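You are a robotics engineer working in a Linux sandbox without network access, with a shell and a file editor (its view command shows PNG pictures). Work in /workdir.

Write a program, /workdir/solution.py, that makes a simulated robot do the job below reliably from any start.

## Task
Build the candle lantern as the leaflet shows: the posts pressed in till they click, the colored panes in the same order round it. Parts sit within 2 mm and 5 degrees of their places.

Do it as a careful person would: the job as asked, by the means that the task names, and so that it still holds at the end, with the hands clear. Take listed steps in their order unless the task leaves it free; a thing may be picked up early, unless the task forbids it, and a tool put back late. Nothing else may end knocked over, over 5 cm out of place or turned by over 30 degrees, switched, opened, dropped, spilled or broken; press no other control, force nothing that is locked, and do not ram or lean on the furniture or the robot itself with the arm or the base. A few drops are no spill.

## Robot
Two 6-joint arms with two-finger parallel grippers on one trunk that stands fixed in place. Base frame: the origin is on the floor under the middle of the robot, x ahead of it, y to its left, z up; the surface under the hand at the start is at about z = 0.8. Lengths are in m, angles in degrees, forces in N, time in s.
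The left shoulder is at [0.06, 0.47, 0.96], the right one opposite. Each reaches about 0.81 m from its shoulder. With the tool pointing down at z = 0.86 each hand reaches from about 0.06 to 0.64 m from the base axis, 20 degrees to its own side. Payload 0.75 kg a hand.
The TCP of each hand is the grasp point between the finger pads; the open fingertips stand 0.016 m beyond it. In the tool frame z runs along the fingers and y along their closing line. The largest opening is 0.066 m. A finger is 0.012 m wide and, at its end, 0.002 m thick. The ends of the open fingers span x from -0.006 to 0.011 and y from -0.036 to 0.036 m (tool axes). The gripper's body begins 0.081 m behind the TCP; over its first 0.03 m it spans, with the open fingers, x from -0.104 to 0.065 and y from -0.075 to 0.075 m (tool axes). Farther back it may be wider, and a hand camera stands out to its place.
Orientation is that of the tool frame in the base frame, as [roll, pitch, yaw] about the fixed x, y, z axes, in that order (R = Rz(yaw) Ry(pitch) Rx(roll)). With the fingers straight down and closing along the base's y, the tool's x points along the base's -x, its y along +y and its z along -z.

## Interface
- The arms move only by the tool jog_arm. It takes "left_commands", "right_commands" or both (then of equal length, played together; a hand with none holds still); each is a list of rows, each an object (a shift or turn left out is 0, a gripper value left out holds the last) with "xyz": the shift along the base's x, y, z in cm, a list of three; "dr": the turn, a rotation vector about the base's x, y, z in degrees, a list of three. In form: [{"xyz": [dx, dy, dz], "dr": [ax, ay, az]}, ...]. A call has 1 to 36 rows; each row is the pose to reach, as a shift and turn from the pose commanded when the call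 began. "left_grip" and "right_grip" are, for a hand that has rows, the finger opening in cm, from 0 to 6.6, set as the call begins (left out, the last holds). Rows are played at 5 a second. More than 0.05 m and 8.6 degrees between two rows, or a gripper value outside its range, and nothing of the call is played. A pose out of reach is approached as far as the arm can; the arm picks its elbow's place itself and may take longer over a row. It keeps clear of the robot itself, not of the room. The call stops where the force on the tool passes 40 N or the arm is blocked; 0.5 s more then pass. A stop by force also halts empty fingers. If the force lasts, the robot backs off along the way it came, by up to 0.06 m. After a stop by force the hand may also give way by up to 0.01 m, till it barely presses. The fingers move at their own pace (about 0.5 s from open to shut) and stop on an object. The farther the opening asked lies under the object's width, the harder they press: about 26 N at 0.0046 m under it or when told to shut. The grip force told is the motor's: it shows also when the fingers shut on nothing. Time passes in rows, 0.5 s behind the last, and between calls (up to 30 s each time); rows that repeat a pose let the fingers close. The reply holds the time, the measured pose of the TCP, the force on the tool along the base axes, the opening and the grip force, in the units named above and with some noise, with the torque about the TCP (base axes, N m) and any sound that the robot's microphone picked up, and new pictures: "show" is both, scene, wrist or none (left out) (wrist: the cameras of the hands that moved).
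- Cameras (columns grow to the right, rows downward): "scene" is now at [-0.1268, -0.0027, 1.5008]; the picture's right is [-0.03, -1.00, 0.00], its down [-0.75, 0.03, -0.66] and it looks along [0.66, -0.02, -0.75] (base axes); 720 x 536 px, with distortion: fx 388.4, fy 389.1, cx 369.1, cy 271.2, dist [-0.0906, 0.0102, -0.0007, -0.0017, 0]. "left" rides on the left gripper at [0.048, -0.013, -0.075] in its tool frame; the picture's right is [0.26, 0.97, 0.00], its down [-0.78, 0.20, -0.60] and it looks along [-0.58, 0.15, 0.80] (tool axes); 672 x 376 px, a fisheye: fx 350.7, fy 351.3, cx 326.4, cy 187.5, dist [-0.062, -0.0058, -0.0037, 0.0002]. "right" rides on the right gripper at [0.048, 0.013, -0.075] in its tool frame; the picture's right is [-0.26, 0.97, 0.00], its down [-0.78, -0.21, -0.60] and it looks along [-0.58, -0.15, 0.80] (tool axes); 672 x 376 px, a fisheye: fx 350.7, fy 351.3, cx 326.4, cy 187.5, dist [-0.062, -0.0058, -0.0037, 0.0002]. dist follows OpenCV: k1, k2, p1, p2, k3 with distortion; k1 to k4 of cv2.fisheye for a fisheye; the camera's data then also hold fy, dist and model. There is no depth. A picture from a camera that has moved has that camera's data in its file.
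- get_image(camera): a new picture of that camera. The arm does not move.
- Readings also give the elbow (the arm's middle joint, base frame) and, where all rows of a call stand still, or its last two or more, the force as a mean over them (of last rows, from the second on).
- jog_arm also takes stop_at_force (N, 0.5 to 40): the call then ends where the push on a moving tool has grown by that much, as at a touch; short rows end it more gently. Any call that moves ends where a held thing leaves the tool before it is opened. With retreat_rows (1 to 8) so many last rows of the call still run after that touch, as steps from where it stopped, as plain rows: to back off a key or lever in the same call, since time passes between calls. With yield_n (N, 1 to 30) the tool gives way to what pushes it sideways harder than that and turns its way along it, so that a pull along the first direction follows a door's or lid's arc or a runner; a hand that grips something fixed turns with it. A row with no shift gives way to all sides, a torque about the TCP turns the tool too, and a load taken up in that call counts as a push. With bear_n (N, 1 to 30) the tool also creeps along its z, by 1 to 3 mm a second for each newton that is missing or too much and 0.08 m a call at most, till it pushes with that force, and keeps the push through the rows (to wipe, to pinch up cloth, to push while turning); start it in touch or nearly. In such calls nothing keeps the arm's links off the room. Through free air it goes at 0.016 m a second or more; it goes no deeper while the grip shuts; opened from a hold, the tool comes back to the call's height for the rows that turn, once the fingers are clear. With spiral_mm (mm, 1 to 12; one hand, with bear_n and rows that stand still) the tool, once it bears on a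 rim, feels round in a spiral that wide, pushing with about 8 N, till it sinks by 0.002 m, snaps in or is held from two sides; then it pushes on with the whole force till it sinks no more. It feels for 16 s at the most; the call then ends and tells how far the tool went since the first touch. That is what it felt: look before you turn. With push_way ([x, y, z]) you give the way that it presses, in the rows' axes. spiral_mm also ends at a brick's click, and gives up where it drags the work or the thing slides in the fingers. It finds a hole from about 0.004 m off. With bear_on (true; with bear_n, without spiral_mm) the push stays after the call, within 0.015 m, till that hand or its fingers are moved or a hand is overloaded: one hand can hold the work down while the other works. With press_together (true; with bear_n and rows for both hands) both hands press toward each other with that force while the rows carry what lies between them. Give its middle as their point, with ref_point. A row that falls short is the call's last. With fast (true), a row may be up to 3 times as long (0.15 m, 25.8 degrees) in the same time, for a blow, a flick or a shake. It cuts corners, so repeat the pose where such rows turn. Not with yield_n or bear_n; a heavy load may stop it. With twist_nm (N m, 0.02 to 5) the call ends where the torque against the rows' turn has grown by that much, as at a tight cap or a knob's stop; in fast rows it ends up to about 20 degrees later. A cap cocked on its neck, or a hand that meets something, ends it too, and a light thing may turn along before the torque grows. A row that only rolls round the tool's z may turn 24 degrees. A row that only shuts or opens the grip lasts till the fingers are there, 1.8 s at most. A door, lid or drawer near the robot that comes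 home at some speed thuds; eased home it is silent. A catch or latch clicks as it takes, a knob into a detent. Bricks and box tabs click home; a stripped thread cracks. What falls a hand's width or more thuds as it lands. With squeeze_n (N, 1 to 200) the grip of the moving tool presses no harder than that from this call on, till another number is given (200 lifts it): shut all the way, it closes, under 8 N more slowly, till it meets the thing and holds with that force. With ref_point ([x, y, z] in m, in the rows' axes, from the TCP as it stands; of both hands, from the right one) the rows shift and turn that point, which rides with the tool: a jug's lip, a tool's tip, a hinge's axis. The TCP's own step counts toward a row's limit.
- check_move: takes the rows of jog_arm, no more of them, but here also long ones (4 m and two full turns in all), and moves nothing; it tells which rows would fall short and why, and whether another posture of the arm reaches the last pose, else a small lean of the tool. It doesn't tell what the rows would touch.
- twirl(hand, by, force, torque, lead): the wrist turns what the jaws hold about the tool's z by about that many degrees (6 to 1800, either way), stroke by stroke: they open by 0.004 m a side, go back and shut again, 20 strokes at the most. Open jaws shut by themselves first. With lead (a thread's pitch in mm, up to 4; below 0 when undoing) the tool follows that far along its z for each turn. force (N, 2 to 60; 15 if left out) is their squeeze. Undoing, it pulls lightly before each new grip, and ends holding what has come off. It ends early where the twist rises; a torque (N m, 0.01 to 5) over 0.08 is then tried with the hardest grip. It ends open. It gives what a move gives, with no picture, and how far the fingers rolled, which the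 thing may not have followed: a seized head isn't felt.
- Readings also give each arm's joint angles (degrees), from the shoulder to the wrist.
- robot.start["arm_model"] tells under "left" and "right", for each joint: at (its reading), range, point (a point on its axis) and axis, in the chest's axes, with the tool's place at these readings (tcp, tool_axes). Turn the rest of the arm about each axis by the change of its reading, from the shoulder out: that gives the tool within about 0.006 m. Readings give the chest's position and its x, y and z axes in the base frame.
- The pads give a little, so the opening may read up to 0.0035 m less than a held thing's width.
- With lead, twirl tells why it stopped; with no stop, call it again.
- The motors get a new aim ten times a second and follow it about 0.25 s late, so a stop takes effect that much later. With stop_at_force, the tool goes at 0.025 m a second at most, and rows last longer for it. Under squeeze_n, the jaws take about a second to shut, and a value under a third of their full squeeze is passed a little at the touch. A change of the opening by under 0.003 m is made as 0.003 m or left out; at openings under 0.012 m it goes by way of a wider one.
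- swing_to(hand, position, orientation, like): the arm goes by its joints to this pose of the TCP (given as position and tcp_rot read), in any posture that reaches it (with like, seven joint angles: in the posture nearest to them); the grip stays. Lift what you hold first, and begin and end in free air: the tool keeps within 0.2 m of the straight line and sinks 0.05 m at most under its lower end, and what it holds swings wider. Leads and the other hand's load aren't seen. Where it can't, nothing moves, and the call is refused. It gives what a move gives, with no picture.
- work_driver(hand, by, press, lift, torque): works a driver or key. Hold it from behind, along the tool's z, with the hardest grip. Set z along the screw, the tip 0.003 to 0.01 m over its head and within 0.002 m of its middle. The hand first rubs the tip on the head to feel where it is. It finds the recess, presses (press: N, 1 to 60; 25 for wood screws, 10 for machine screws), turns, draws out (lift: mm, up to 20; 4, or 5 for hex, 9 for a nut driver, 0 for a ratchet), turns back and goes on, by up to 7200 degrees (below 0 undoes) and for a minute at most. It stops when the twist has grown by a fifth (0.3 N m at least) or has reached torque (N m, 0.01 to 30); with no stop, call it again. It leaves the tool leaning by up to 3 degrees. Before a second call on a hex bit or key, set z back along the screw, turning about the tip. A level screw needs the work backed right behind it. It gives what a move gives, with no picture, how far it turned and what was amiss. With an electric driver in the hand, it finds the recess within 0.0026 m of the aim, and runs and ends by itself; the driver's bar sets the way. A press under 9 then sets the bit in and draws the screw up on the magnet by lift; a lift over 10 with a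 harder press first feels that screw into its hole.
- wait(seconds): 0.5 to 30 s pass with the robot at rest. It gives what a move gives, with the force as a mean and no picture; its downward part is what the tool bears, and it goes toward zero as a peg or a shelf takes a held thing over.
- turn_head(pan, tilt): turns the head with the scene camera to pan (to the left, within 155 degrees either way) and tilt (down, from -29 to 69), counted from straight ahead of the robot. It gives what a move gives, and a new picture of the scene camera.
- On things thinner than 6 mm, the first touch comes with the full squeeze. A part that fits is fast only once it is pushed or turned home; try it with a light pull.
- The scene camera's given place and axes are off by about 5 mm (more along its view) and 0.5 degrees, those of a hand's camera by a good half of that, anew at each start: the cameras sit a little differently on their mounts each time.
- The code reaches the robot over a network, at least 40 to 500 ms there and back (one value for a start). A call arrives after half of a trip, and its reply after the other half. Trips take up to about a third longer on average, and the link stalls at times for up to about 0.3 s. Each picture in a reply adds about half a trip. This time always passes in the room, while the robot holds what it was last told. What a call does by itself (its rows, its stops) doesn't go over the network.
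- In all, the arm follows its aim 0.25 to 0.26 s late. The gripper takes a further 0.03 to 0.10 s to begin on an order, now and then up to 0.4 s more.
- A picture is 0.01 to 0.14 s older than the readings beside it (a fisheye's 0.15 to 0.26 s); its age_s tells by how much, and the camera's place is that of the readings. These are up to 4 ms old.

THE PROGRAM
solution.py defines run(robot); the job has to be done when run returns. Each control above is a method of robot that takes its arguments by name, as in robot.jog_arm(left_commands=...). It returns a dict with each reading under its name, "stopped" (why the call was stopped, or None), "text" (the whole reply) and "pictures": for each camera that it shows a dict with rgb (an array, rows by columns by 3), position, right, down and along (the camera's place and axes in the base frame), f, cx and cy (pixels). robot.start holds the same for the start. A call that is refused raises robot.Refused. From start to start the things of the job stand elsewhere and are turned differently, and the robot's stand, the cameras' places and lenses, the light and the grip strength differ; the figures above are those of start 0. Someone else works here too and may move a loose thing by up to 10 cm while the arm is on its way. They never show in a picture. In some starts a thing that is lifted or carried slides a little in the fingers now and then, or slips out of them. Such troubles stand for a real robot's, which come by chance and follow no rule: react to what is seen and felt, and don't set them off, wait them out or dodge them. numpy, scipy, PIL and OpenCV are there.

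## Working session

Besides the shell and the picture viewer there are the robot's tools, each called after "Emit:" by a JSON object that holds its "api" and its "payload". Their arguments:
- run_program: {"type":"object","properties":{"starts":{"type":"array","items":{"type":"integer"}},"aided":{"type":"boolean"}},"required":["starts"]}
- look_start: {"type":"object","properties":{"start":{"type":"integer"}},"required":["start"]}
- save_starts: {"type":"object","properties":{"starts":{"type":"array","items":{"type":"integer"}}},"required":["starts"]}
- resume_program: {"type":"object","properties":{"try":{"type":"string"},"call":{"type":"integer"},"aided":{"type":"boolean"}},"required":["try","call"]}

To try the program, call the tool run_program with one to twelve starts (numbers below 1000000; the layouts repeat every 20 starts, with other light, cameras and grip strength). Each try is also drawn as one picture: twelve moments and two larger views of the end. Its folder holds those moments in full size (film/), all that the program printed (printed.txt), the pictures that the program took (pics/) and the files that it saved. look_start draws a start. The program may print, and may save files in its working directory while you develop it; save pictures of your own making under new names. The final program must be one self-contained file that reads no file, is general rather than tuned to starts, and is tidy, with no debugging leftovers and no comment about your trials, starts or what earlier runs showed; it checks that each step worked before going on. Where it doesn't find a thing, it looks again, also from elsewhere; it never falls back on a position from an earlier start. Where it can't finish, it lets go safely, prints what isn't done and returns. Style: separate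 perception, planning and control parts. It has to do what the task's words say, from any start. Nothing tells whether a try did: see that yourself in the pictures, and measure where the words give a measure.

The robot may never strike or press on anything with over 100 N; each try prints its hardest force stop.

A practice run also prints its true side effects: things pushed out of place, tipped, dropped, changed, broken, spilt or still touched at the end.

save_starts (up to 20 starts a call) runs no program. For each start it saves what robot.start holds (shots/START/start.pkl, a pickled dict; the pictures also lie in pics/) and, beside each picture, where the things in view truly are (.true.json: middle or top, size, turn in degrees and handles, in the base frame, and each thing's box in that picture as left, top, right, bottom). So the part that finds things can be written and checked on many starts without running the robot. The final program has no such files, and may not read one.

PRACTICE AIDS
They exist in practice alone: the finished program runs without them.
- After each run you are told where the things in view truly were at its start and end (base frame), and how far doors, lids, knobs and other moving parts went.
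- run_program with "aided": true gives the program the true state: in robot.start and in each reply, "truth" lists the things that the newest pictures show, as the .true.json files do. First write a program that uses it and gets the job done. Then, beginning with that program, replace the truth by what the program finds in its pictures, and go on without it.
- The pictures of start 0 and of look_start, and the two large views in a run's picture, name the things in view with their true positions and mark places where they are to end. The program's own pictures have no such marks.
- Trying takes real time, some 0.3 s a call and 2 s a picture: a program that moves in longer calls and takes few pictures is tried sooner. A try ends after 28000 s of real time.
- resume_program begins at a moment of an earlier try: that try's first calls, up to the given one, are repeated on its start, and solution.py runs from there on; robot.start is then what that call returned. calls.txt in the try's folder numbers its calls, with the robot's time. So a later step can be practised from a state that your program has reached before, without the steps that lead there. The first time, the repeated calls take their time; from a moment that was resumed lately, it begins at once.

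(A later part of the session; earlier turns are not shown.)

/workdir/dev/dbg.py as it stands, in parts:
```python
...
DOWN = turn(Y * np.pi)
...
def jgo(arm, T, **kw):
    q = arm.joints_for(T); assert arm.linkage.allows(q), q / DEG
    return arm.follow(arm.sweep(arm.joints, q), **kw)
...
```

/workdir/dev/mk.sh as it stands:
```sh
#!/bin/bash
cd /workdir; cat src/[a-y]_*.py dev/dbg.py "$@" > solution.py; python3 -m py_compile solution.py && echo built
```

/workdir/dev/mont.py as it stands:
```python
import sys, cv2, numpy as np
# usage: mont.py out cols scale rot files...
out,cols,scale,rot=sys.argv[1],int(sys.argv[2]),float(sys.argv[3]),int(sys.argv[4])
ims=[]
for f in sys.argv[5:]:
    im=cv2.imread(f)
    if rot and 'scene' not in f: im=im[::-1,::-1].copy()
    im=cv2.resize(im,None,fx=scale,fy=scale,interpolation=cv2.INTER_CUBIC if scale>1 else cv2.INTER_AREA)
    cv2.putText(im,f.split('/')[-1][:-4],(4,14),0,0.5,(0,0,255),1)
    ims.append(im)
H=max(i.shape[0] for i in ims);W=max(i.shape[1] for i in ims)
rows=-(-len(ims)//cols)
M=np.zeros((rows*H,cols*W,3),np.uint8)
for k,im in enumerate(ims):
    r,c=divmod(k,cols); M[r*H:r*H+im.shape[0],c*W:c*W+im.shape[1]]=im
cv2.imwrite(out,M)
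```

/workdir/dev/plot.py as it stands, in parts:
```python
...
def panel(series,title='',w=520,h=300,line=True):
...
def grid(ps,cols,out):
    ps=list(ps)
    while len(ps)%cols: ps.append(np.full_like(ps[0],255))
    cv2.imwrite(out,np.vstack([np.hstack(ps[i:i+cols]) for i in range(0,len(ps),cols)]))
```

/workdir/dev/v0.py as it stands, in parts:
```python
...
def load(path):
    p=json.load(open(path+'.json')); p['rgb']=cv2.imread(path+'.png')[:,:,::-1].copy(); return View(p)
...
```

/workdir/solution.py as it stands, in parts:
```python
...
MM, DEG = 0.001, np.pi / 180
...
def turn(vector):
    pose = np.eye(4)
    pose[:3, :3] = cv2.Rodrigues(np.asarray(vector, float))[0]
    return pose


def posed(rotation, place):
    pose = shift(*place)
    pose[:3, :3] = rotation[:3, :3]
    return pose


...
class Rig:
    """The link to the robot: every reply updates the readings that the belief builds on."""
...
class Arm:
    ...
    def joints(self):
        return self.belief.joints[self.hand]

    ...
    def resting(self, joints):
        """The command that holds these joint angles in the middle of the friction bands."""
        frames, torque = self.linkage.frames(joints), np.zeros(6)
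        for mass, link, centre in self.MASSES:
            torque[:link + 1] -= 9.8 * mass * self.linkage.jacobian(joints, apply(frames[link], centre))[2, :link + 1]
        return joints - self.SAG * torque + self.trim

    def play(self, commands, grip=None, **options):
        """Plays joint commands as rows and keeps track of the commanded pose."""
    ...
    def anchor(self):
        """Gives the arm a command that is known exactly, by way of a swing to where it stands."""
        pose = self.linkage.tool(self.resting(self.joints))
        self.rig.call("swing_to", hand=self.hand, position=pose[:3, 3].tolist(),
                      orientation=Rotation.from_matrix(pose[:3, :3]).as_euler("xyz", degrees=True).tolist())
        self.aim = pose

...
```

Emit:
{"api": "run_program", "payload": {"starts": [4,18], "aided": true}}

```text
start 4: the program ran to its end; ended at 209 s after 99 calls; force stops 0; side effects: none; picture: runs/010_start4/film.png
truly, at the start (base frame, m): lantern plinth middle [0.345, 0.08, 0.809], turned -114.0 degrees; votive candle middle [0.369, 0.306, 0.832], turned -104.0 degrees; blue pane middle [0.357, -0.27, 0.857], turned -89.0 degrees; pink pane middle [0.457, -0.269, 0.857], turned -89.0 degrees; yellow pane middle [0.307, -0.271, 0.857], turned -89.0 degrees; green pane middle [0.407, -0.269, 0.857], turned -89.0 degrees; lantern top middle [0.323, -0.105, 0.836], turned 135.0 degrees; grooved post middle [0.427, 0.495, 0.87], turned -91.0 degrees; grooved post middle [0.425, 0.425, 0.87], turned -91.0 degrees; grooved post middle [0.424, 0.355, 0.87], turned -91.0 degrees; grooved post middle [0.422, 0.285, 0.87], turned -91.0 degrees; pane board middle [0.381, -0.205, 0.81], turned -89.0 degrees; leaflet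 middle [0.608, -0.19, 0.933], turned -90.0 degrees; self-inking stamp middle [0.55, 0.22, 0.835], turned -90.0 degrees; open ink pad middle [0.555, 0.11, 0.807], turned -90.0 degrees; post board middle [0.369, 0.391, 0.81], turned -91.0 degrees
truly, at the end (base frame, m): lantern plinth middle [0.344, 0.08, 0.809], turned -114.0 degrees; votive candle middle [0.368, 0.307, 0.832], turned -104.0 degrees; blue pane middle [0.357, -0.27, 0.857], turned -89.0 degrees; pink pane middle [0.457, -0.269, 0.857], turned -89.0 degrees; yellow pane middle [0.307, -0.271, 0.857], turned -89.0 degrees; green pane middle [0.407, -0.269, 0.857], turned -89.0 degrees; lantern top middle [0.323, -0.105, 0.836], turned 135.0 degrees; grooved post middle [0.235, 0.174, 0.808], turned 58.0 degrees; grooved post middle [0.281, 0.055, 0.87], turned -115.0 degrees; grooved post middle [0.407, 0.104, 0.87], turned -114.0 degrees; grooved post middle [0.368, 0.016, 0.869], turned -114.0 degrees; self-inking stamp middle [0.55, 0.22, 0.835], turned -90.0 degrees; open ink pad middle [0.555, 0.11, 0.807], turned -90.0 degrees; post board middle [0.368, 0.392, 0.81], turned -91.0 degrees; rubber stamp middle [0.55, 0.3, 0.834], turned -90.0 degrees; rubber stamp middle [0.55, 0.38, 0.834], turned -90.0 degrees
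t1:85/0.85
hover (1.5, 0) [ 2.35 -1.58 12.65] mm [-0.3 -0.2 -0.1] deg
spiral #48 t104 F [5.7, -4.9, 10.6] w 0.0152  ('the left tool went since the first touch', [0.0021, -0.0009, -0.0024])

 pre [3.43 3.35 7.62] mm [ 1.6 -0.9 -0.9] deg
  look 49 left plinth:39/0.95 post1:88/0.94
after [ 3.22 -0.08 10.65] mm [-1.5 -0.4 -2. ] deg [([0.409, 0.1, 0.879], -116.0, 2)] [([0.344, 0.08, 0.809], -114.0, 0)]
  look 53 left plinth:34/0.91 post1:141/0.61
free [ 0.44 -5.67  3.52] mm [-2.  -0.9  1.3] deg [([0.407, 0.104, 0.87], -114.0, 0)]
  look 56 left post2:143/0.91
  look 58 left post2:141/0.79
grasp err [-0.21 -0.31 -0.14] mm [ 0.  -0.2  0.1] deg
shut #61 t122 F [0.8, -1.0, 0.4] w 0.0154 
lift #62 t125 F [1.3, -0.3, -0.4] w 0.0154 
  look 64 left post2:86/0.88
held [-0.93 -0.09  0.23] mm [0.3 0.8 0.2] deg
  look 67 left plinth:127/0.92 post2:86/0.80
 pre [-0.06 -2.71 11.63] mm [-0.4  0.1  0.1] deg
 pre [-0.17 -2.96 12.04] mm [-0.4  0.1  0.1] deg
  look 70 left plinth:109/0.90 post2:86/0.79
hover (0, -1.5) [-0.17 -1.8  11.85] mm [-0.3  0.1  0.1] deg
spiral #71 t154 F [1.4, -3.7, 13.0] w 0.0154  ('the left tool went since the first touch', [0.0012, -0.0008, -0.0023])

 pre [3.26 3.68 8.16] mm [ 1.1 -1.2 -1.2] deg
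  look 72 left plinth:120/0.92 post2:90/0.89
after [ 2.97  0.03 10.6 ] mm [-1.4 -0.9 -0.6] deg [([0.281, 0.053, 0.879], -116.0, 2)] [([0.344, 0.08, 0.809], -114.0, 0)]
  look 76 left plinth:173/0.94 post2:141/0.79
free [ 0.18 -2.66  4.57] mm [-2.4 -0.7 -0.2] deg [([0.28, 0.055, 0.87], -115.0, 0)]
  look 79 left post3:143/0.87
  look 81 left post3:141/0.79
grasp err [-0.35 -0.55 -1.03] mm [ 0.1 -0.1  0.1] deg
shut #84 t173 F [-2.1, -0.7, -0.5] w 0.0152 
lift #85 t175 F [1.7, -0.6, 0.0] w 0.0152 
  look 87 left post3:89/0.87
held [-0.19 -0.42 -0.52] mm [ 0.1  0.  -0.3] deg
  look 90 left plinth:72/0.97 post3:90/0.81
 pre [ 1.16  2.05 12.76] mm [-0.2  0.1  0. ] deg
 pre [ 1.34  2.06 13.78] mm [-0.1  0.1  0. ] deg
  look 93 left plinth:65/0.97 post3:90/0.77
hover (2, 2) [ 1.57  2.41 14.14] mm [-0.1 -0.   0.1] deg
spiral #94 t204 F [1.6, -3.3, 9.7] w 0.0152  ('the left tool went since the first touch', [0.0013, -0.0007, -0.0022])

 pre [3.99 8.   8.08] mm [ 1.  -0.9 -1. ] deg
  look 95 left plinth:61/0.97 post3:88/0.83
after [ 3.39  5.31 10.5 ] mm [-0.8 -0.3  0.2] deg [([0.324, 0.137, 0.879], -115.0, 1)] [([0.344, 0.08, 0.809], -114.0, 0)]
  look 99 left plinth:71/1.00 post3:94/0.23
free [1.41 1.87 7.47] mm [-1.4 -0.1  0.2] deg [([0.407, 0.104, 0.87], -114.0, 0)]

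start 18: the program ran to its end; ended at 209 s after 99 calls; force stops 0; side effects: none; picture: runs/010_start18/film.png
truly, at the start (base frame, m): lantern plinth middle [0.352, 0.118, 0.809], turned -155.0 degrees; votive candle middle [0.281, 0.25, 0.832], turned 76.0 degrees; blue pane middle [0.338, -0.25, 0.857], turned -88.0 degrees; pink pane middle [0.438, -0.247, 0.857], turned -88.0 degrees; yellow pane middle [0.288, -0.251, 0.857], turned -88.0 degrees; green pane middle [0.388, -0.248, 0.857], turned -88.0 degrees; lantern top middle [0.396, -0.111, 0.836], turned -107.0 degrees; grooved post middle [0.431, 0.487, 0.87], turned -89.0 degrees; grooved post middle [0.432, 0.418, 0.87], turned -89.0 degrees; grooved post middle [0.433, 0.348, 0.87], turned -89.0 degrees; grooved post middle [0.434, 0.278, 0.87], turned -89.0 degrees; pane board middle [0.361, -0.184, 0.81], turned -88.0 degrees; post board middle [0.378, 0.382, 0.81], turned -89.0 degrees; self-inking stamp middle [0.55, 0.27, 0.835], turned -90.0 degrees; rubber stamp middle [0.55, 0.35, 0.834], turned -90.0 degrees; leaflet middle [0.608, -0.14, 0.933], turned -90.0 degrees
truly, at the end (base frame, m): lantern plinth middle [0.352, 0.118, 0.809], turned -155.0 degrees; votive candle middle [0.28, 0.25, 0.832], turned 76.0 degrees; blue pane middle [0.338, -0.25, 0.857], turned -88.0 degrees; pink pane middle [0.438, -0.247, 0.857], turned -88.0 degrees; yellow pane middle [0.288, -0.251, 0.857], turned -88.0 degrees; green pane middle [0.388, -0.248, 0.857], turned -88.0 degrees; lantern top middle [0.396, -0.111, 0.836], turned -107.0 degrees; grooved post middle [0.375, 0.144, 0.826], turned -155.0 degrees; grooved post middle [0.426, 0.139, 0.808], turned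 109.0 degrees; grooved post middle [0.297, 0.114, 0.826], turned -156.0 degrees; grooved post middle [0.391, 0.153, 0.826], turned -155.0 degrees; post board middle [0.377, 0.382, 0.81], turned -89.0 degrees; open ink pad middle [0.555, 0.16, 0.807], turned -90.0 degrees; self-inking stamp middle [0.55, 0.27, 0.835], turned -90.0 degrees; rubber stamp middle [0.55, 0.35, 0.834], turned -90.0 degrees; pane board middle [0.361, -0.184, 0.81], turned -88.0 degrees
 (1.5, 0) [ 0.81 -0.54 12.04] mm [-0.  -0.2 -0.2] deg
spiral #48 t106 F [3.1, -7.6, 8.3] w 0.0151  ('the left tool went since the first touch', [0.0008, -0.0005, -0.0021])

 pre [0.1  5.57 7.75] mm [ 2.3 -0.1 -1.2] deg
  look 49 left plinth:95/0.89 post1:85/0.88
after [ 0.62  3.3  10.38] mm [ 0.2 -0.1 -0.2] deg [([0.329, 0.051, 0.878], -156.0, 0)] [([0.352, 0.118, 0.809], -155.0, 0)]
  look 53 left plinth:77/0.91 post1:141/0.35
free [-1.68 -2.93  5.33] mm [-0.8 -0.1 -0. ] deg [([0.303, 0.113, 0.826], -157.0, 90)]
  look 56 left post2:143/0.93
  look 58 left post2:141/0.91
grasp err [-0.24 -0.42 -0.24] mm [ 0.1 -0.1  0.1] deg
shut #61 t124 F [1.4, -0.1, 0.6] w 0.0151 
lift #62 t126 F [1.1, -1.0, -0.1] w 0.0151 
  look 64 left post2:81/0.94
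held [-0.53  0.4   0.77] mm [ 0.3  0.4 -0.8] deg
  look 67 left plinth:144/0.82 post2:82/0.74
 pre [-1.46  5.59 26.83] mm [ 1.7  0.4 -0.1] deg
 pre [-1.55  5.99 26.87] mm [ 2.   0.6 -0.1] deg
  look 70 left plinth:123/0.81 post2:82/0.71
hover (0, -1.5) [-1.74  5.81 26.69] mm [2.  0.7 0.1] deg
spiral #71 t155 F [-2.4, -0.3, 11.3] w 0.0151  ('the left tool went since the first touch', [0.0002, -0.0007, -0.0026])

 pre [-1.76  5.46 24.1 ] mm [ 1.1  0.4 -0.6] deg
  look 72 left plinth:124/0.75 post2:86/0.91
after [-0.56 -0.   23.12] mm [-3.6 -0.2  1.3] deg [([0.377, 0.179, 0.895], -155.0, 5)] [([0.352, 0.118, 0.809], -155.0, 0)]
  look 76 left plinth:115/0.90 post2:141/0.74
free [-1.27 -1.11 18.87] mm [-4.   0.8 -0.1] deg [([0.39, 0.152, 0.826], -156.0, 90)]
  look 79 left post3:143/0.95
  look 81 left post3:141/0.89
grasp err [1.02 0.12 0.19] mm [0.  0.1 0.1] deg
shut #84 t173 F [0.1, -0.6, 0.3] w 0.0151 
lift #85 t175 F [0.5, -0.4, -1.1] w 0.0151 
  look 87 left post3:83/0.94
held [-0.06  0.9  -1.23] mm [ 0.5 -0.   0.5] deg
  look 90 left plinth:136/0.83 post3:82/0.96
 pre [ 0.62  9.47 25.43] mm [1.8 0.2 0.2] deg
 pre [ 0.48 10.06 25.44] mm [ 1.9  0.5 -0.4] deg
  look 93 left plinth:159/0.85 post3:82/0.59
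hover (2, 2) [ 0.44 10.42 24.68] mm [ 1.9  0.3 -0.4] deg
spiral #94 t204 F [-3.7, 1.1, 10.4] w 0.0151  ('the left tool went since the first touch', [-0.0041, 0.0026, -0.0022])

 pre [ 4.05  6.17 22.51] mm [ 1.8 -0.5  0.5] deg
  look 95 left plinth:150/0.84 post3:85/0.94
after [ 3.84 -2.58 23.24] mm [-5.7 -0.5  1. ] deg [([0.286, 0.137, 0.894], -155.0, 8)] [([0.352, 0.118, 0.809], -155.0, 0)]
  look 99 left plinth:156/0.78 post3:141/0.70
free [-6.81 -5.8  17.27] mm [-6.6  0.7 -0.5] deg [([0.297, 0.114, 0.826], -156.0, 90)]
```

```bash
cd /workdir; for s in 4 18; do sed -n 11,24p runs/010_start$s/printed.txt; done; python3 - <<'E'
import pickle
L=pickle.load(open('/workdir/runs/010_start4/log.pkl','rb'))
for i,(n,k,r) in enumerate(L):
    if 'spiral_mm' in k: print(i,[l for l in r['text'].split('\n') if not l.startswith(('left_','right_','chest','head','truth'))]); break
E
python3 dev/mont.py tmp/a.png 2 0.7 0 runs/010_start4/ov_0{12,18,21,24,26,47}_left.jpg
```

```text
  look 18 left post0:85/0.89
held [-0.61  0.72  0.3 ] mm [0.4 0.5 0.4] deg
  look 21 left plinth:94/0.95 post0:85/0.87
 pre [-0.95 -1.76 12.8 ] mm [-0.4  0.1  0.1] deg
 pre [ 0.39  2.36 17.03] mm [ 0.4 -0.1  0. ] deg
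  look 24 left plinth:93/0.87 post0:85/0.86
hover (0, 0) [ 0.34  1.68 16.74] mm [ 0.4 -0.   0.1] deg
spiral #25 t56 F [0.5, -1.6, 2.4] w 0.0154 stopped in row 10 (left hand): it sank and bears again, or is held from two sides; the commanded pose is now the measured one ('the left tool went since the first touch', [-0.0032, 0.0014, -0.0135]) ('heard', 'snap')

 pre [ 1.55  1.17 -3.38] mm [ 2.8 -0.5  0.2] deg
  look 26 left plinth:92/0.92 post0:74/0.93
after [-0.46  1.4  -4.32] mm [1.2 0.3 0.7] deg [([0.368, 0.016, 0.869], -114.0, 0)] [([0.344, 0.08, 0.809], -114.0, 0)]
  look 30 left plinth:69/0.99 post0:135/0.83
free [-0.47  1.49 -3.72] mm [-0.   0.1  0.9] deg [([0.368, 0.016, 0.869], -114.0, 0)]
  look 18 left post0:85/0.86
held [ 0.14 -0.02  0.23] mm [ 0.1 -0.3  0. ] deg
  look 21 left plinth:67/1.00 post0:85/0.93
 pre [-0.31  0.19 13.22] mm [-0.2 -0.   0.2] deg
 pre [ 0.38 -1.25 11.62] mm [-0.3 -0.  -0. ] deg
  look 24 left plinth:62/0.98 post0:85/0.89
hover (0, 0) [-0.2  -0.84 11.63] mm [-0.1  0.1 -0.1] deg
spiral #25 t56 F [4.5, -7.2, 9.1] w 0.0151  ('the left tool went since the first touch', [-0.0005, 0.0012, -0.0024])

 pre [-1.56  3.42  7.53] mm [ 2.3  0.4 -1.3] deg
  look 26 left plinth:64/1.00 post0:84/0.88
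after [-1.84  4.16  5.8 ] mm [ 3.1  0.5 -0.9] deg [([0.417, 0.094, 0.878], -156.0, 2)] [([0.352, 0.118, 0.809], -155.0, 0)]
  look 30 left plinth:62/1.00 post0:97/0.35
free [-5.79 -2.71  0.6 ] mm [ 2.1  0.5 -0.8] deg [([0.39, 0.151, 0.826], -156.0, 90)]
25 ['time_s: 55.9', "left joints allow a turn about the tool's z of: [200.0, -140.0]", 'the left tool went since the first touch: [-0.0032, 0.0014, -0.0135]', 'heard: snap', 'stopped in row 10 (left hand): it sank and bears again, or is held from two sides; the commanded pose is now the measured one']
```

View /workdir/tmp/a.png

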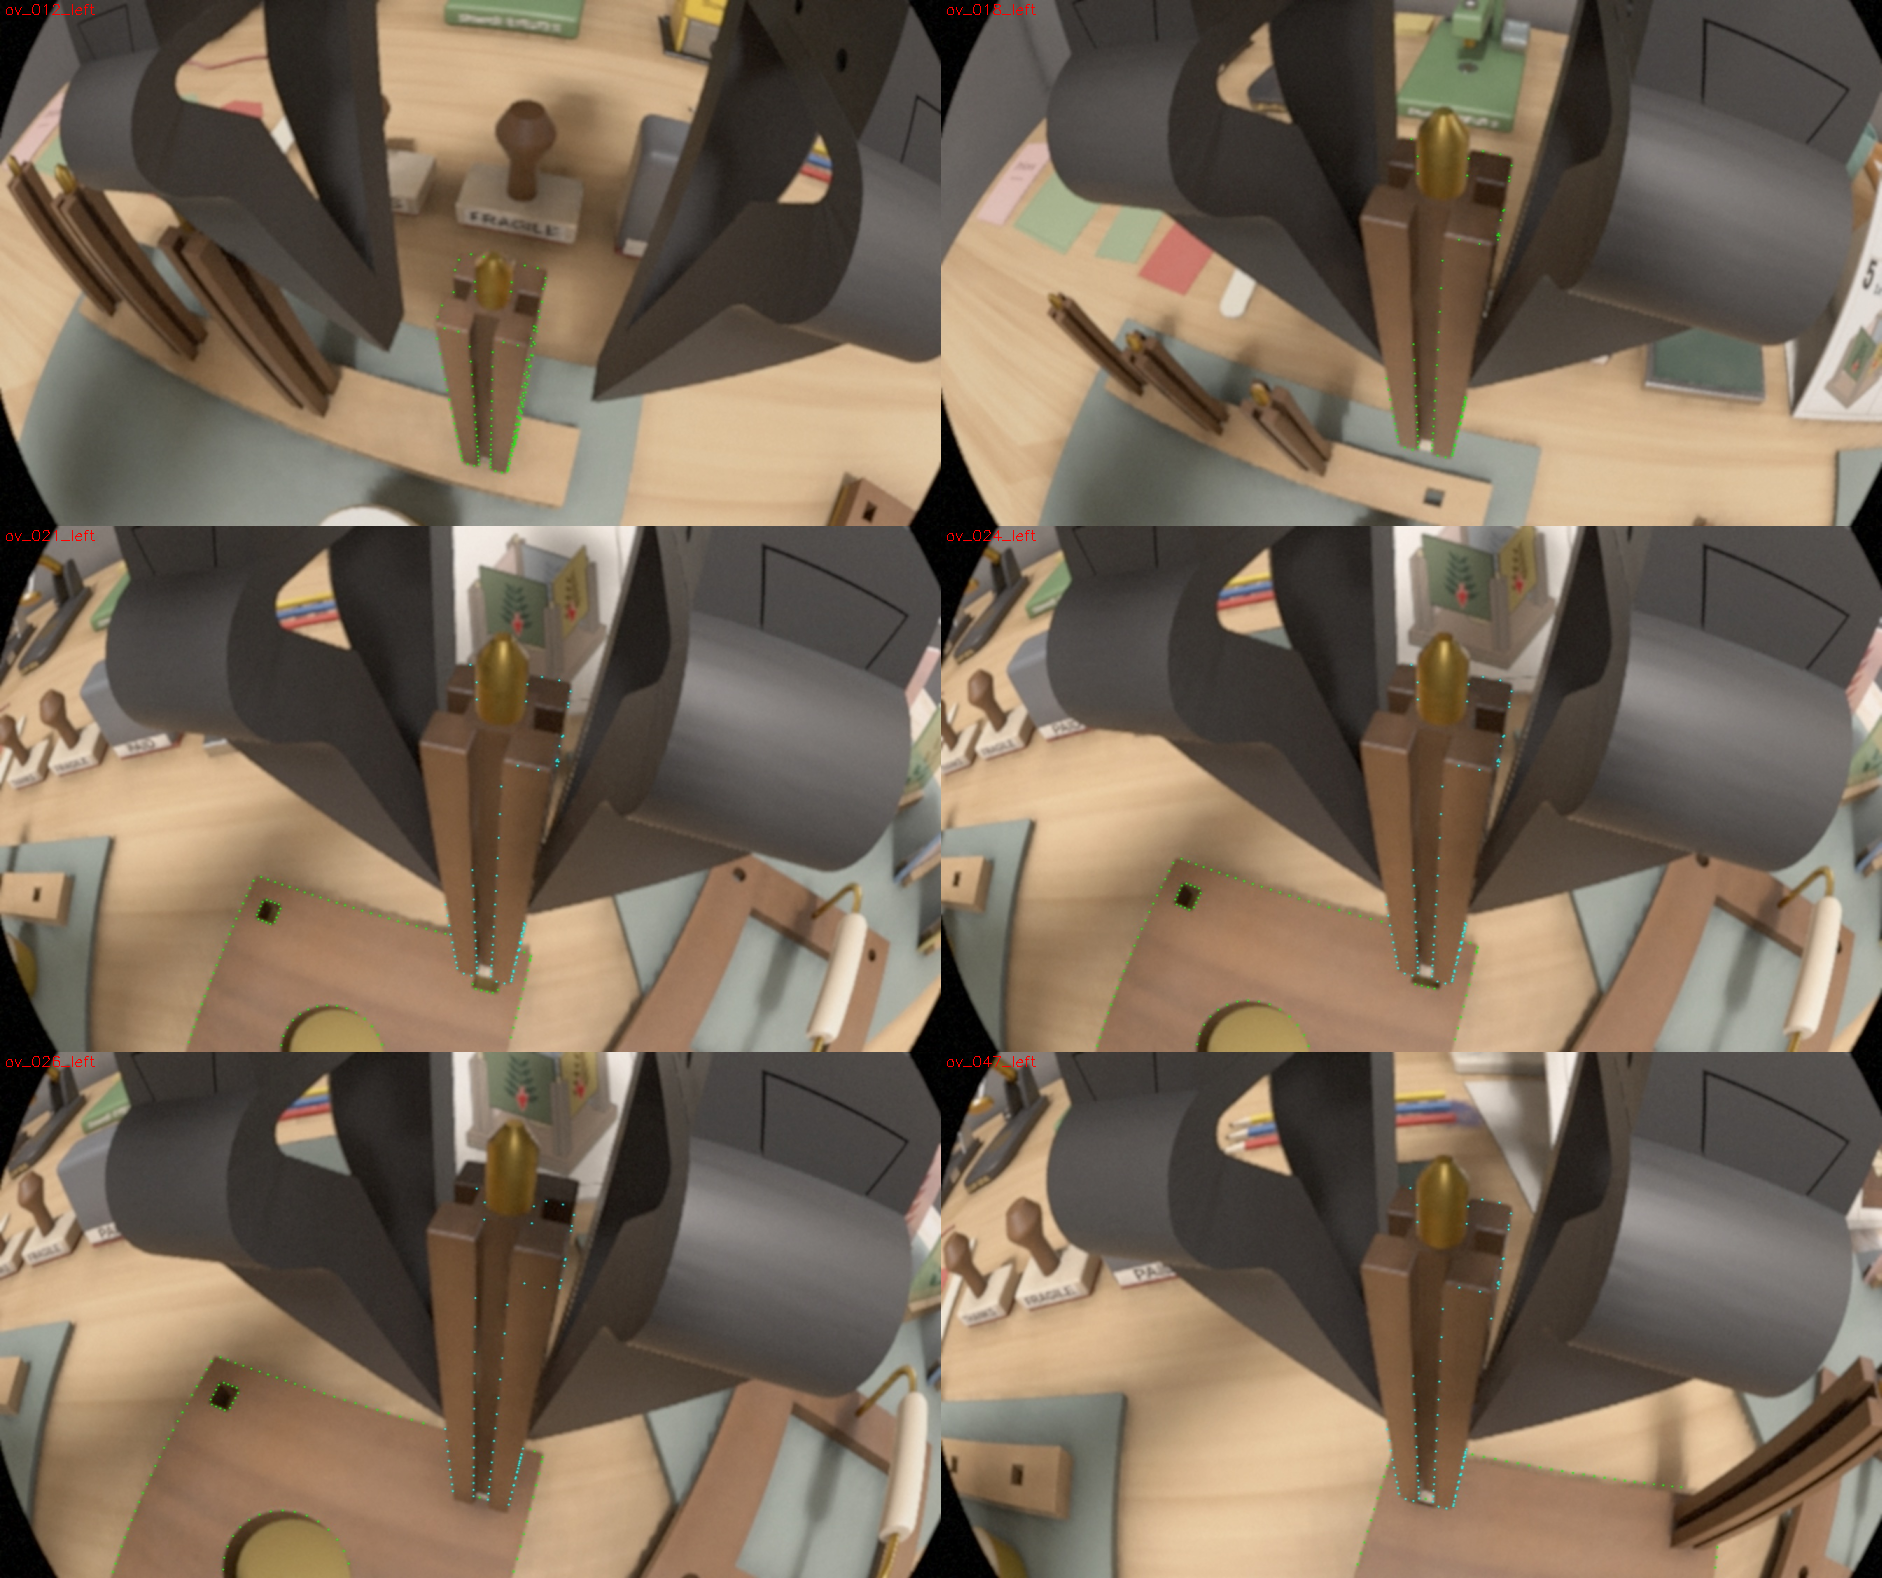

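```bash
cd /workdir
cat > dev/x2.py <<'E'
def experiment(robot):
    rig = Rig(robot); B = rig.belief; L, R = rig.arms['left'], rig.arms['right']; rng = np.random.default_rng(int(rig.reply['left_position'][0] * 1e4))
    for a in (L, R): a.anchor()
    jgo(R, posed(DOWN, (.3, -.6, 1.08))); out = []
    for p in ((.33, .05, .98), (.30, .25, .98)):
        jgo(L, posed(turn(Z * -.8) @ DOWN, p))
        for i in range(50):
            q = L.joints.copy(); t = rig.reply['time_s']; u = rng.uniform(-1.7, 1.7, 6) * L.BAND * (1, 1, 1, 0, 0, 0); n = int(rng.choice((2, 8)))
            if i >= 35: u[3:] = rng.uniform(-.9, .9, 3) * DEG
            L.play([L.resting(q) + u] * n + [L.resting(q + u - np.clip(u, -L.BAND, L.BAND))]); out.append((u, n, L.joints - q, rig.reply['time_s'] - t))
    pickle.dump(out, open('resp.pkl', 'wb'))
E
dev/mk.sh dev/x2.py; cat dev/plot.py
```

```text
built
import numpy as np, cv2
COL=[(200,80,0),(0,100,255),(0,160,0),(0,0,200),(160,0,160),(120,120,0),(0,0,0)]
def panel(series,title='',w=520,h=300,line=True):
    im=np.full((h,w,3),255,np.uint8)
    S=[(np.arange(len(s)),np.asarray(s,float)) if not isinstance(s,tuple) else (np.asarray(s[0],float),np.asarray(s[1],float)) for s in series]
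    x0=min(np.nanmin(s[0]) for s in S);x1=max(np.nanmax(s[0]) for s in S);y0=min(np.nanmin(s[1]) for s in S);y1=max(np.nanmax(s[1]) for s in S)
    if y1-y0<1e-9:y1=y0+1
    if x1-x0<1e-9:x1=x0+1
    X=lambda x:int(55+(x-x0)/(x1-x0)*(w-65)); Y=lambda y:int(h-22-(y-y0)/(y1-y0)*(h-42))
    def ticks(a,b):
        st=10**np.floor(np.log10((b-a)/4)); st*= [m for m in (1,2,5,10) if (b-a)/(st*m)<=8][0]
        return np.arange(np.ceil(a/st)*st,b+1e-12,st)
    for t in ticks(y0,y1): cv2.line(im,(55,Y(t)),(w-10,Y(t)),(220,220,220)); cv2.putText(im,f'{t:.5g}' if abs(t)>1e-9 else '0',(2,Y(t)+4),0,0.38,(0,0,0))
    for t in ticks(x0,x1): cv2.line(im,(X(t),20),(X(t),h-22),(220,220,220)); cv2.putText(im,f'{t:.4g}' if abs(t)>1e-9 else '0',(X(t)-10,h-6),0,0.38,(0,0,0))
    for k,(xs,ys) in enumerate(S):
        P=[(X(a),Y(b)) for a,b in zip(xs,ys) if np.isfinite(a+b)]
        if line: cv2.polylines(im,[np.array(P)],False,COL[k%7],1,cv2.LINE_AA)
        for p in P: cv2.circle(im,p,1 if line else 2,COL[k%7],-1)
    cv2.putText(im,title,(60,14),0,0.5,(0,0,0))
    return im
def grid(ps,cols,out):
    ps=list(ps)
    while len(ps)%cols: ps.append(np.full_like(ps[0],255))
    cv2.imwrite(out,np.vstack([np.hstack(ps[i:i+cols]) for i in range(0,len(ps),cols)]))
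```

Emit:
{"api": "run_program", "payload": {"starts": [4,18,7], "aided": true}}

```text
start 4: the program ran to its end; ended at 191 s after 105 calls; force stops 0; side effects: none; picture: runs/011_start4/film.png
truly, at the start (base frame, m): lantern plinth middle [0.345, 0.08, 0.809], turned -114.0 degrees; votive candle middle [0.369, 0.306, 0.832], turned -104.0 degrees; blue pane middle [0.357, -0.27, 0.857], turned -89.0 degrees; pink pane middle [0.457, -0.269, 0.857], turned -89.0 degrees; yellow pane middle [0.307, -0.271, 0.857], turned -89.0 degrees; green pane middle [0.407, -0.269, 0.857], turned -89.0 degrees; lantern top middle [0.323, -0.105, 0.836], turned 135.0 degrees; grooved post middle [0.427, 0.495, 0.87], turned -91.0 degrees; grooved post middle [0.425, 0.425, 0.87], turned -91.0 degrees; grooved post middle [0.424, 0.355, 0.87], turned -91.0 degrees; grooved post middle [0.422, 0.285, 0.87], turned -91.0 degrees; pane board middle [0.381, -0.205, 0.81], turned -89.0 degrees; leaflet middle [0.608, -0.19, 0.933], turned -90.0 degrees; self-inking stamp middle [0.55, 0.22, 0.835], turned -90.0 degrees; open ink pad middle [0.555, 0.11, 0.807], turned -90.0 degrees; post board middle [0.369, 0.391, 0.81], turned -91.0 degrees
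truly, at the end (base frame, m): lantern plinth middle [0.345, 0.08, 0.809], turned -114.0 degrees; votive candle middle [0.369, 0.306, 0.832], turned -104.0 degrees; blue pane middle [0.357, -0.27, 0.857], turned -89.0 degrees; pink pane middle [0.457, -0.269, 0.857], turned -89.0 degrees; yellow pane middle [0.307, -0.271, 0.857], turned -89.0 degrees; green pane middle [0.407, -0.269, 0.857], turned -89.0 degrees; lantern top middle [0.323, -0.105, 0.836], turned 135.0 degrees; grooved post middle [0.427, 0.495, 0.87], turned -91.0 degrees; grooved post middle [0.425, 0.425, 0.87], turned -91.0 degrees; grooved post middle [0.424, 0.355, 0.87], turned -91.0 degrees; grooved post middle [0.422, 0.285, 0.87], turned -91.0 degrees; post board middle [0.369, 0.391, 0.81], turned -91.0 degrees; self-inking stamp middle [0.55, 0.22, 0.835], turned -90.0 degrees; rubber stamp middle [0.55, 0.3, 0.834], turned -90.0 degrees; open ink pad middle [0.555, 0.11, 0.807], turned -90.0 degrees; paper creaser middle [0.574, 0.465, 0.803], turned -86.0 degrees

start 18: the program ran to its end; ended at 195 s after 105 calls; force stops 0; side effects: none; picture: runs/011_start18/film.png
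truly, at the start (base frame, m): lantern plinth middle [0.352, 0.118, 0.809], turned -155.0 degrees; votive candle middle [0.281, 0.25, 0.832], turned 76.0 degrees; blue pane middle [0.338, -0.25, 0.857], turned -88.0 degrees; pink pane middle [0.438, -0.247, 0.857], turned -88.0 degrees; yellow pane middle [0.288, -0.251, 0.857], turned -88.0 degrees; green pane middle [0.388, -0.248, 0.857], turned -88.0 degrees; lantern top middle [0.396, -0.111, 0.836], turned -107.0 degrees; grooved post middle [0.431, 0.487, 0.87], turned -89.0 degrees; grooved post middle [0.432, 0.418, 0.87], turned -89.0 degrees; grooved post middle [0.433, 0.348, 0.87], turned -89.0 degrees; grooved post middle [0.434, 0.278, 0.87], turned -89.0 degrees; pane board middle [0.361, -0.184, 0.81], turned -88.0 degrees; post board middle [0.378, 0.382, 0.81], turned -89.0 degrees; self-inking stamp middle [0.55, 0.27, 0.835], turned -90.0 degrees; rubber stamp middle [0.55, 0.35, 0.834], turned -90.0 degrees; leaflet middle [0.608, -0.14, 0.933], turned -90.0 degrees
truly, at the end (base frame, m): lantern plinth middle [0.352, 0.118, 0.809], turned -155.0 degrees; votive candle middle [0.281, 0.25, 0.832], turned 76.0 degrees; blue pane middle [0.338, -0.25, 0.857], turned -88.0 degrees; pink pane middle [0.438, -0.247, 0.857], turned -88.0 degrees; yellow pane middle [0.288, -0.251, 0.857], turned -88.0 degrees; green pane middle [0.388, -0.248, 0.857], turned -88.0 degrees; lantern top middle [0.396, -0.111, 0.836], turned -107.0 degrees; grooved post middle [0.431, 0.487, 0.87], turned -89.0 degrees; grooved post middle [0.432, 0.418, 0.87], turned -89.0 degrees; grooved post middle [0.433, 0.348, 0.87], turned -89.0 degrees; grooved post middle [0.434, 0.278, 0.87], turned -89.0 degrees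; post board middle [0.378, 0.382, 0.81], turned -89.0 degrees; self-inking stamp middle [0.55, 0.27, 0.835], turned -90.0 degrees; rubber stamp middle [0.55, 0.35, 0.834], turned -90.0 degrees; open ink pad middle [0.555, 0.16, 0.807], turned -90.0 degrees; rubber stamp middle [0.55, 0.43, 0.834], turned -90.0 degrees

start 7: the program ran to its end; ended at 224 s after 105 calls; force stops 0; side effects: none; picture: runs/011_start7/film.png
truly, at the start (base frame, m): lantern plinth middle [0.455, -0.069, 0.809], turned 14.0 degrees; votive candle middle [0.396, 0.137, 0.832], turned 32.0 degrees; blue pane middle [0.448, -0.444, 0.857], turned -88.0 degrees; pink pane middle [0.548, -0.441, 0.857], turned -88.0 degrees; yellow pane middle [0.398, -0.446, 0.857], turned -88.0 degrees; green pane middle [0.498, -0.443, 0.857], turned -88.0 degrees; lantern top middle [0.468, -0.297, 0.836], turned -88.0 degrees; grooved post middle [0.538, 0.328, 0.87], turned -91.0 degrees; grooved post middle [0.537, 0.258, 0.87], turned -91.0 degrees; grooved post middle [0.537, 0.188, 0.87], turned -91.0 degrees; grooved post middle [0.536, 0.118, 0.87], turned -91.0 degrees; pane board middle [0.471, -0.379, 0.81], turned -88.0 degrees; card blank middle [0.67, 0.605, 0.8], turned -94.0 degrees; booklet middle [0.69, 0.765, 0.801], turned -87.0 degrees; gift tag middle [0.68, 0.465, 0.8], turned -84.0 degrees; leaflet middle [0.708, -0.34, 0.933], turned -90.0 degrees
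truly, at the end (base frame, m): lantern plinth middle [0.455, -0.069, 0.809], turned 14.0 degrees; votive candle middle [0.396, 0.137, 0.832], turned 32.0 degrees; blue pane middle [0.448, -0.444, 0.857], turned -88.0 degrees; pink pane middle [0.548, -0.441, 0.857], turned -88.0 degrees; yellow pane middle [0.398, -0.446, 0.857], turned -88.0 degrees; green pane middle [0.498, -0.443, 0.857], turned -88.0 degrees; lantern top middle [0.468, -0.297, 0.836], turned -88.0 degrees; grooved post middle [0.537, 0.258, 0.87], turned -91.0 degrees; grooved post middle [0.537, 0.188, 0.87], turned -91.0 degrees; grooved post middle [0.536, 0.118, 0.87], turned -91.0 degrees; post board middle [0.482, 0.224, 0.81], turned -91.0 degrees; rubber stamp middle [0.65, 0.23, 0.834], turned -90.0 degrees; pane board middle [0.471, -0.379, 0.81], turned -88.0 degrees; rubber stamp middle [0.65, 0.15, 0.834], turned -90.0 degrees; paper creaser middle [0.674, 0.315, 0.803], turned -86.0 degrees; self-inking stamp middle [0.65, 0.07, 0.835], turned -90.0 degrees
```

```bash
cd /workdir; cat > dev/an3.py <<'E'
import pickle,sys; sys.path.insert(0,'dev')
from plot import *
D=[pickle.load(open(f'runs/011_start{s}/resp.pkl','rb')) for s in(4,18,7)]
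ps=[]
for n in(2,8):
    for j in range(3):
        ps.append(panel([(np.degrees([u[j] for u,m,d,t in R if m==n and not u[3]]),np.degrees([d[j] for u,m,d,t in R if m==n and not u[3]])) for R in D],f'q{j} n={n} T=%.1f'%np.mean([t for u,m,d,t in D[0] if m==n]),line=False))
for j in range(3,6): ps.append(panel([(np.degrees([u[j] for u,m,d,t in R]),np.degrees([d[j] for u,m,d,t in R])) for R in D],f'q{j}',line=False))
grid(ps,3,'tmp/a.png')
E
python3 dev/an3.py
```

```text
(no output)
```

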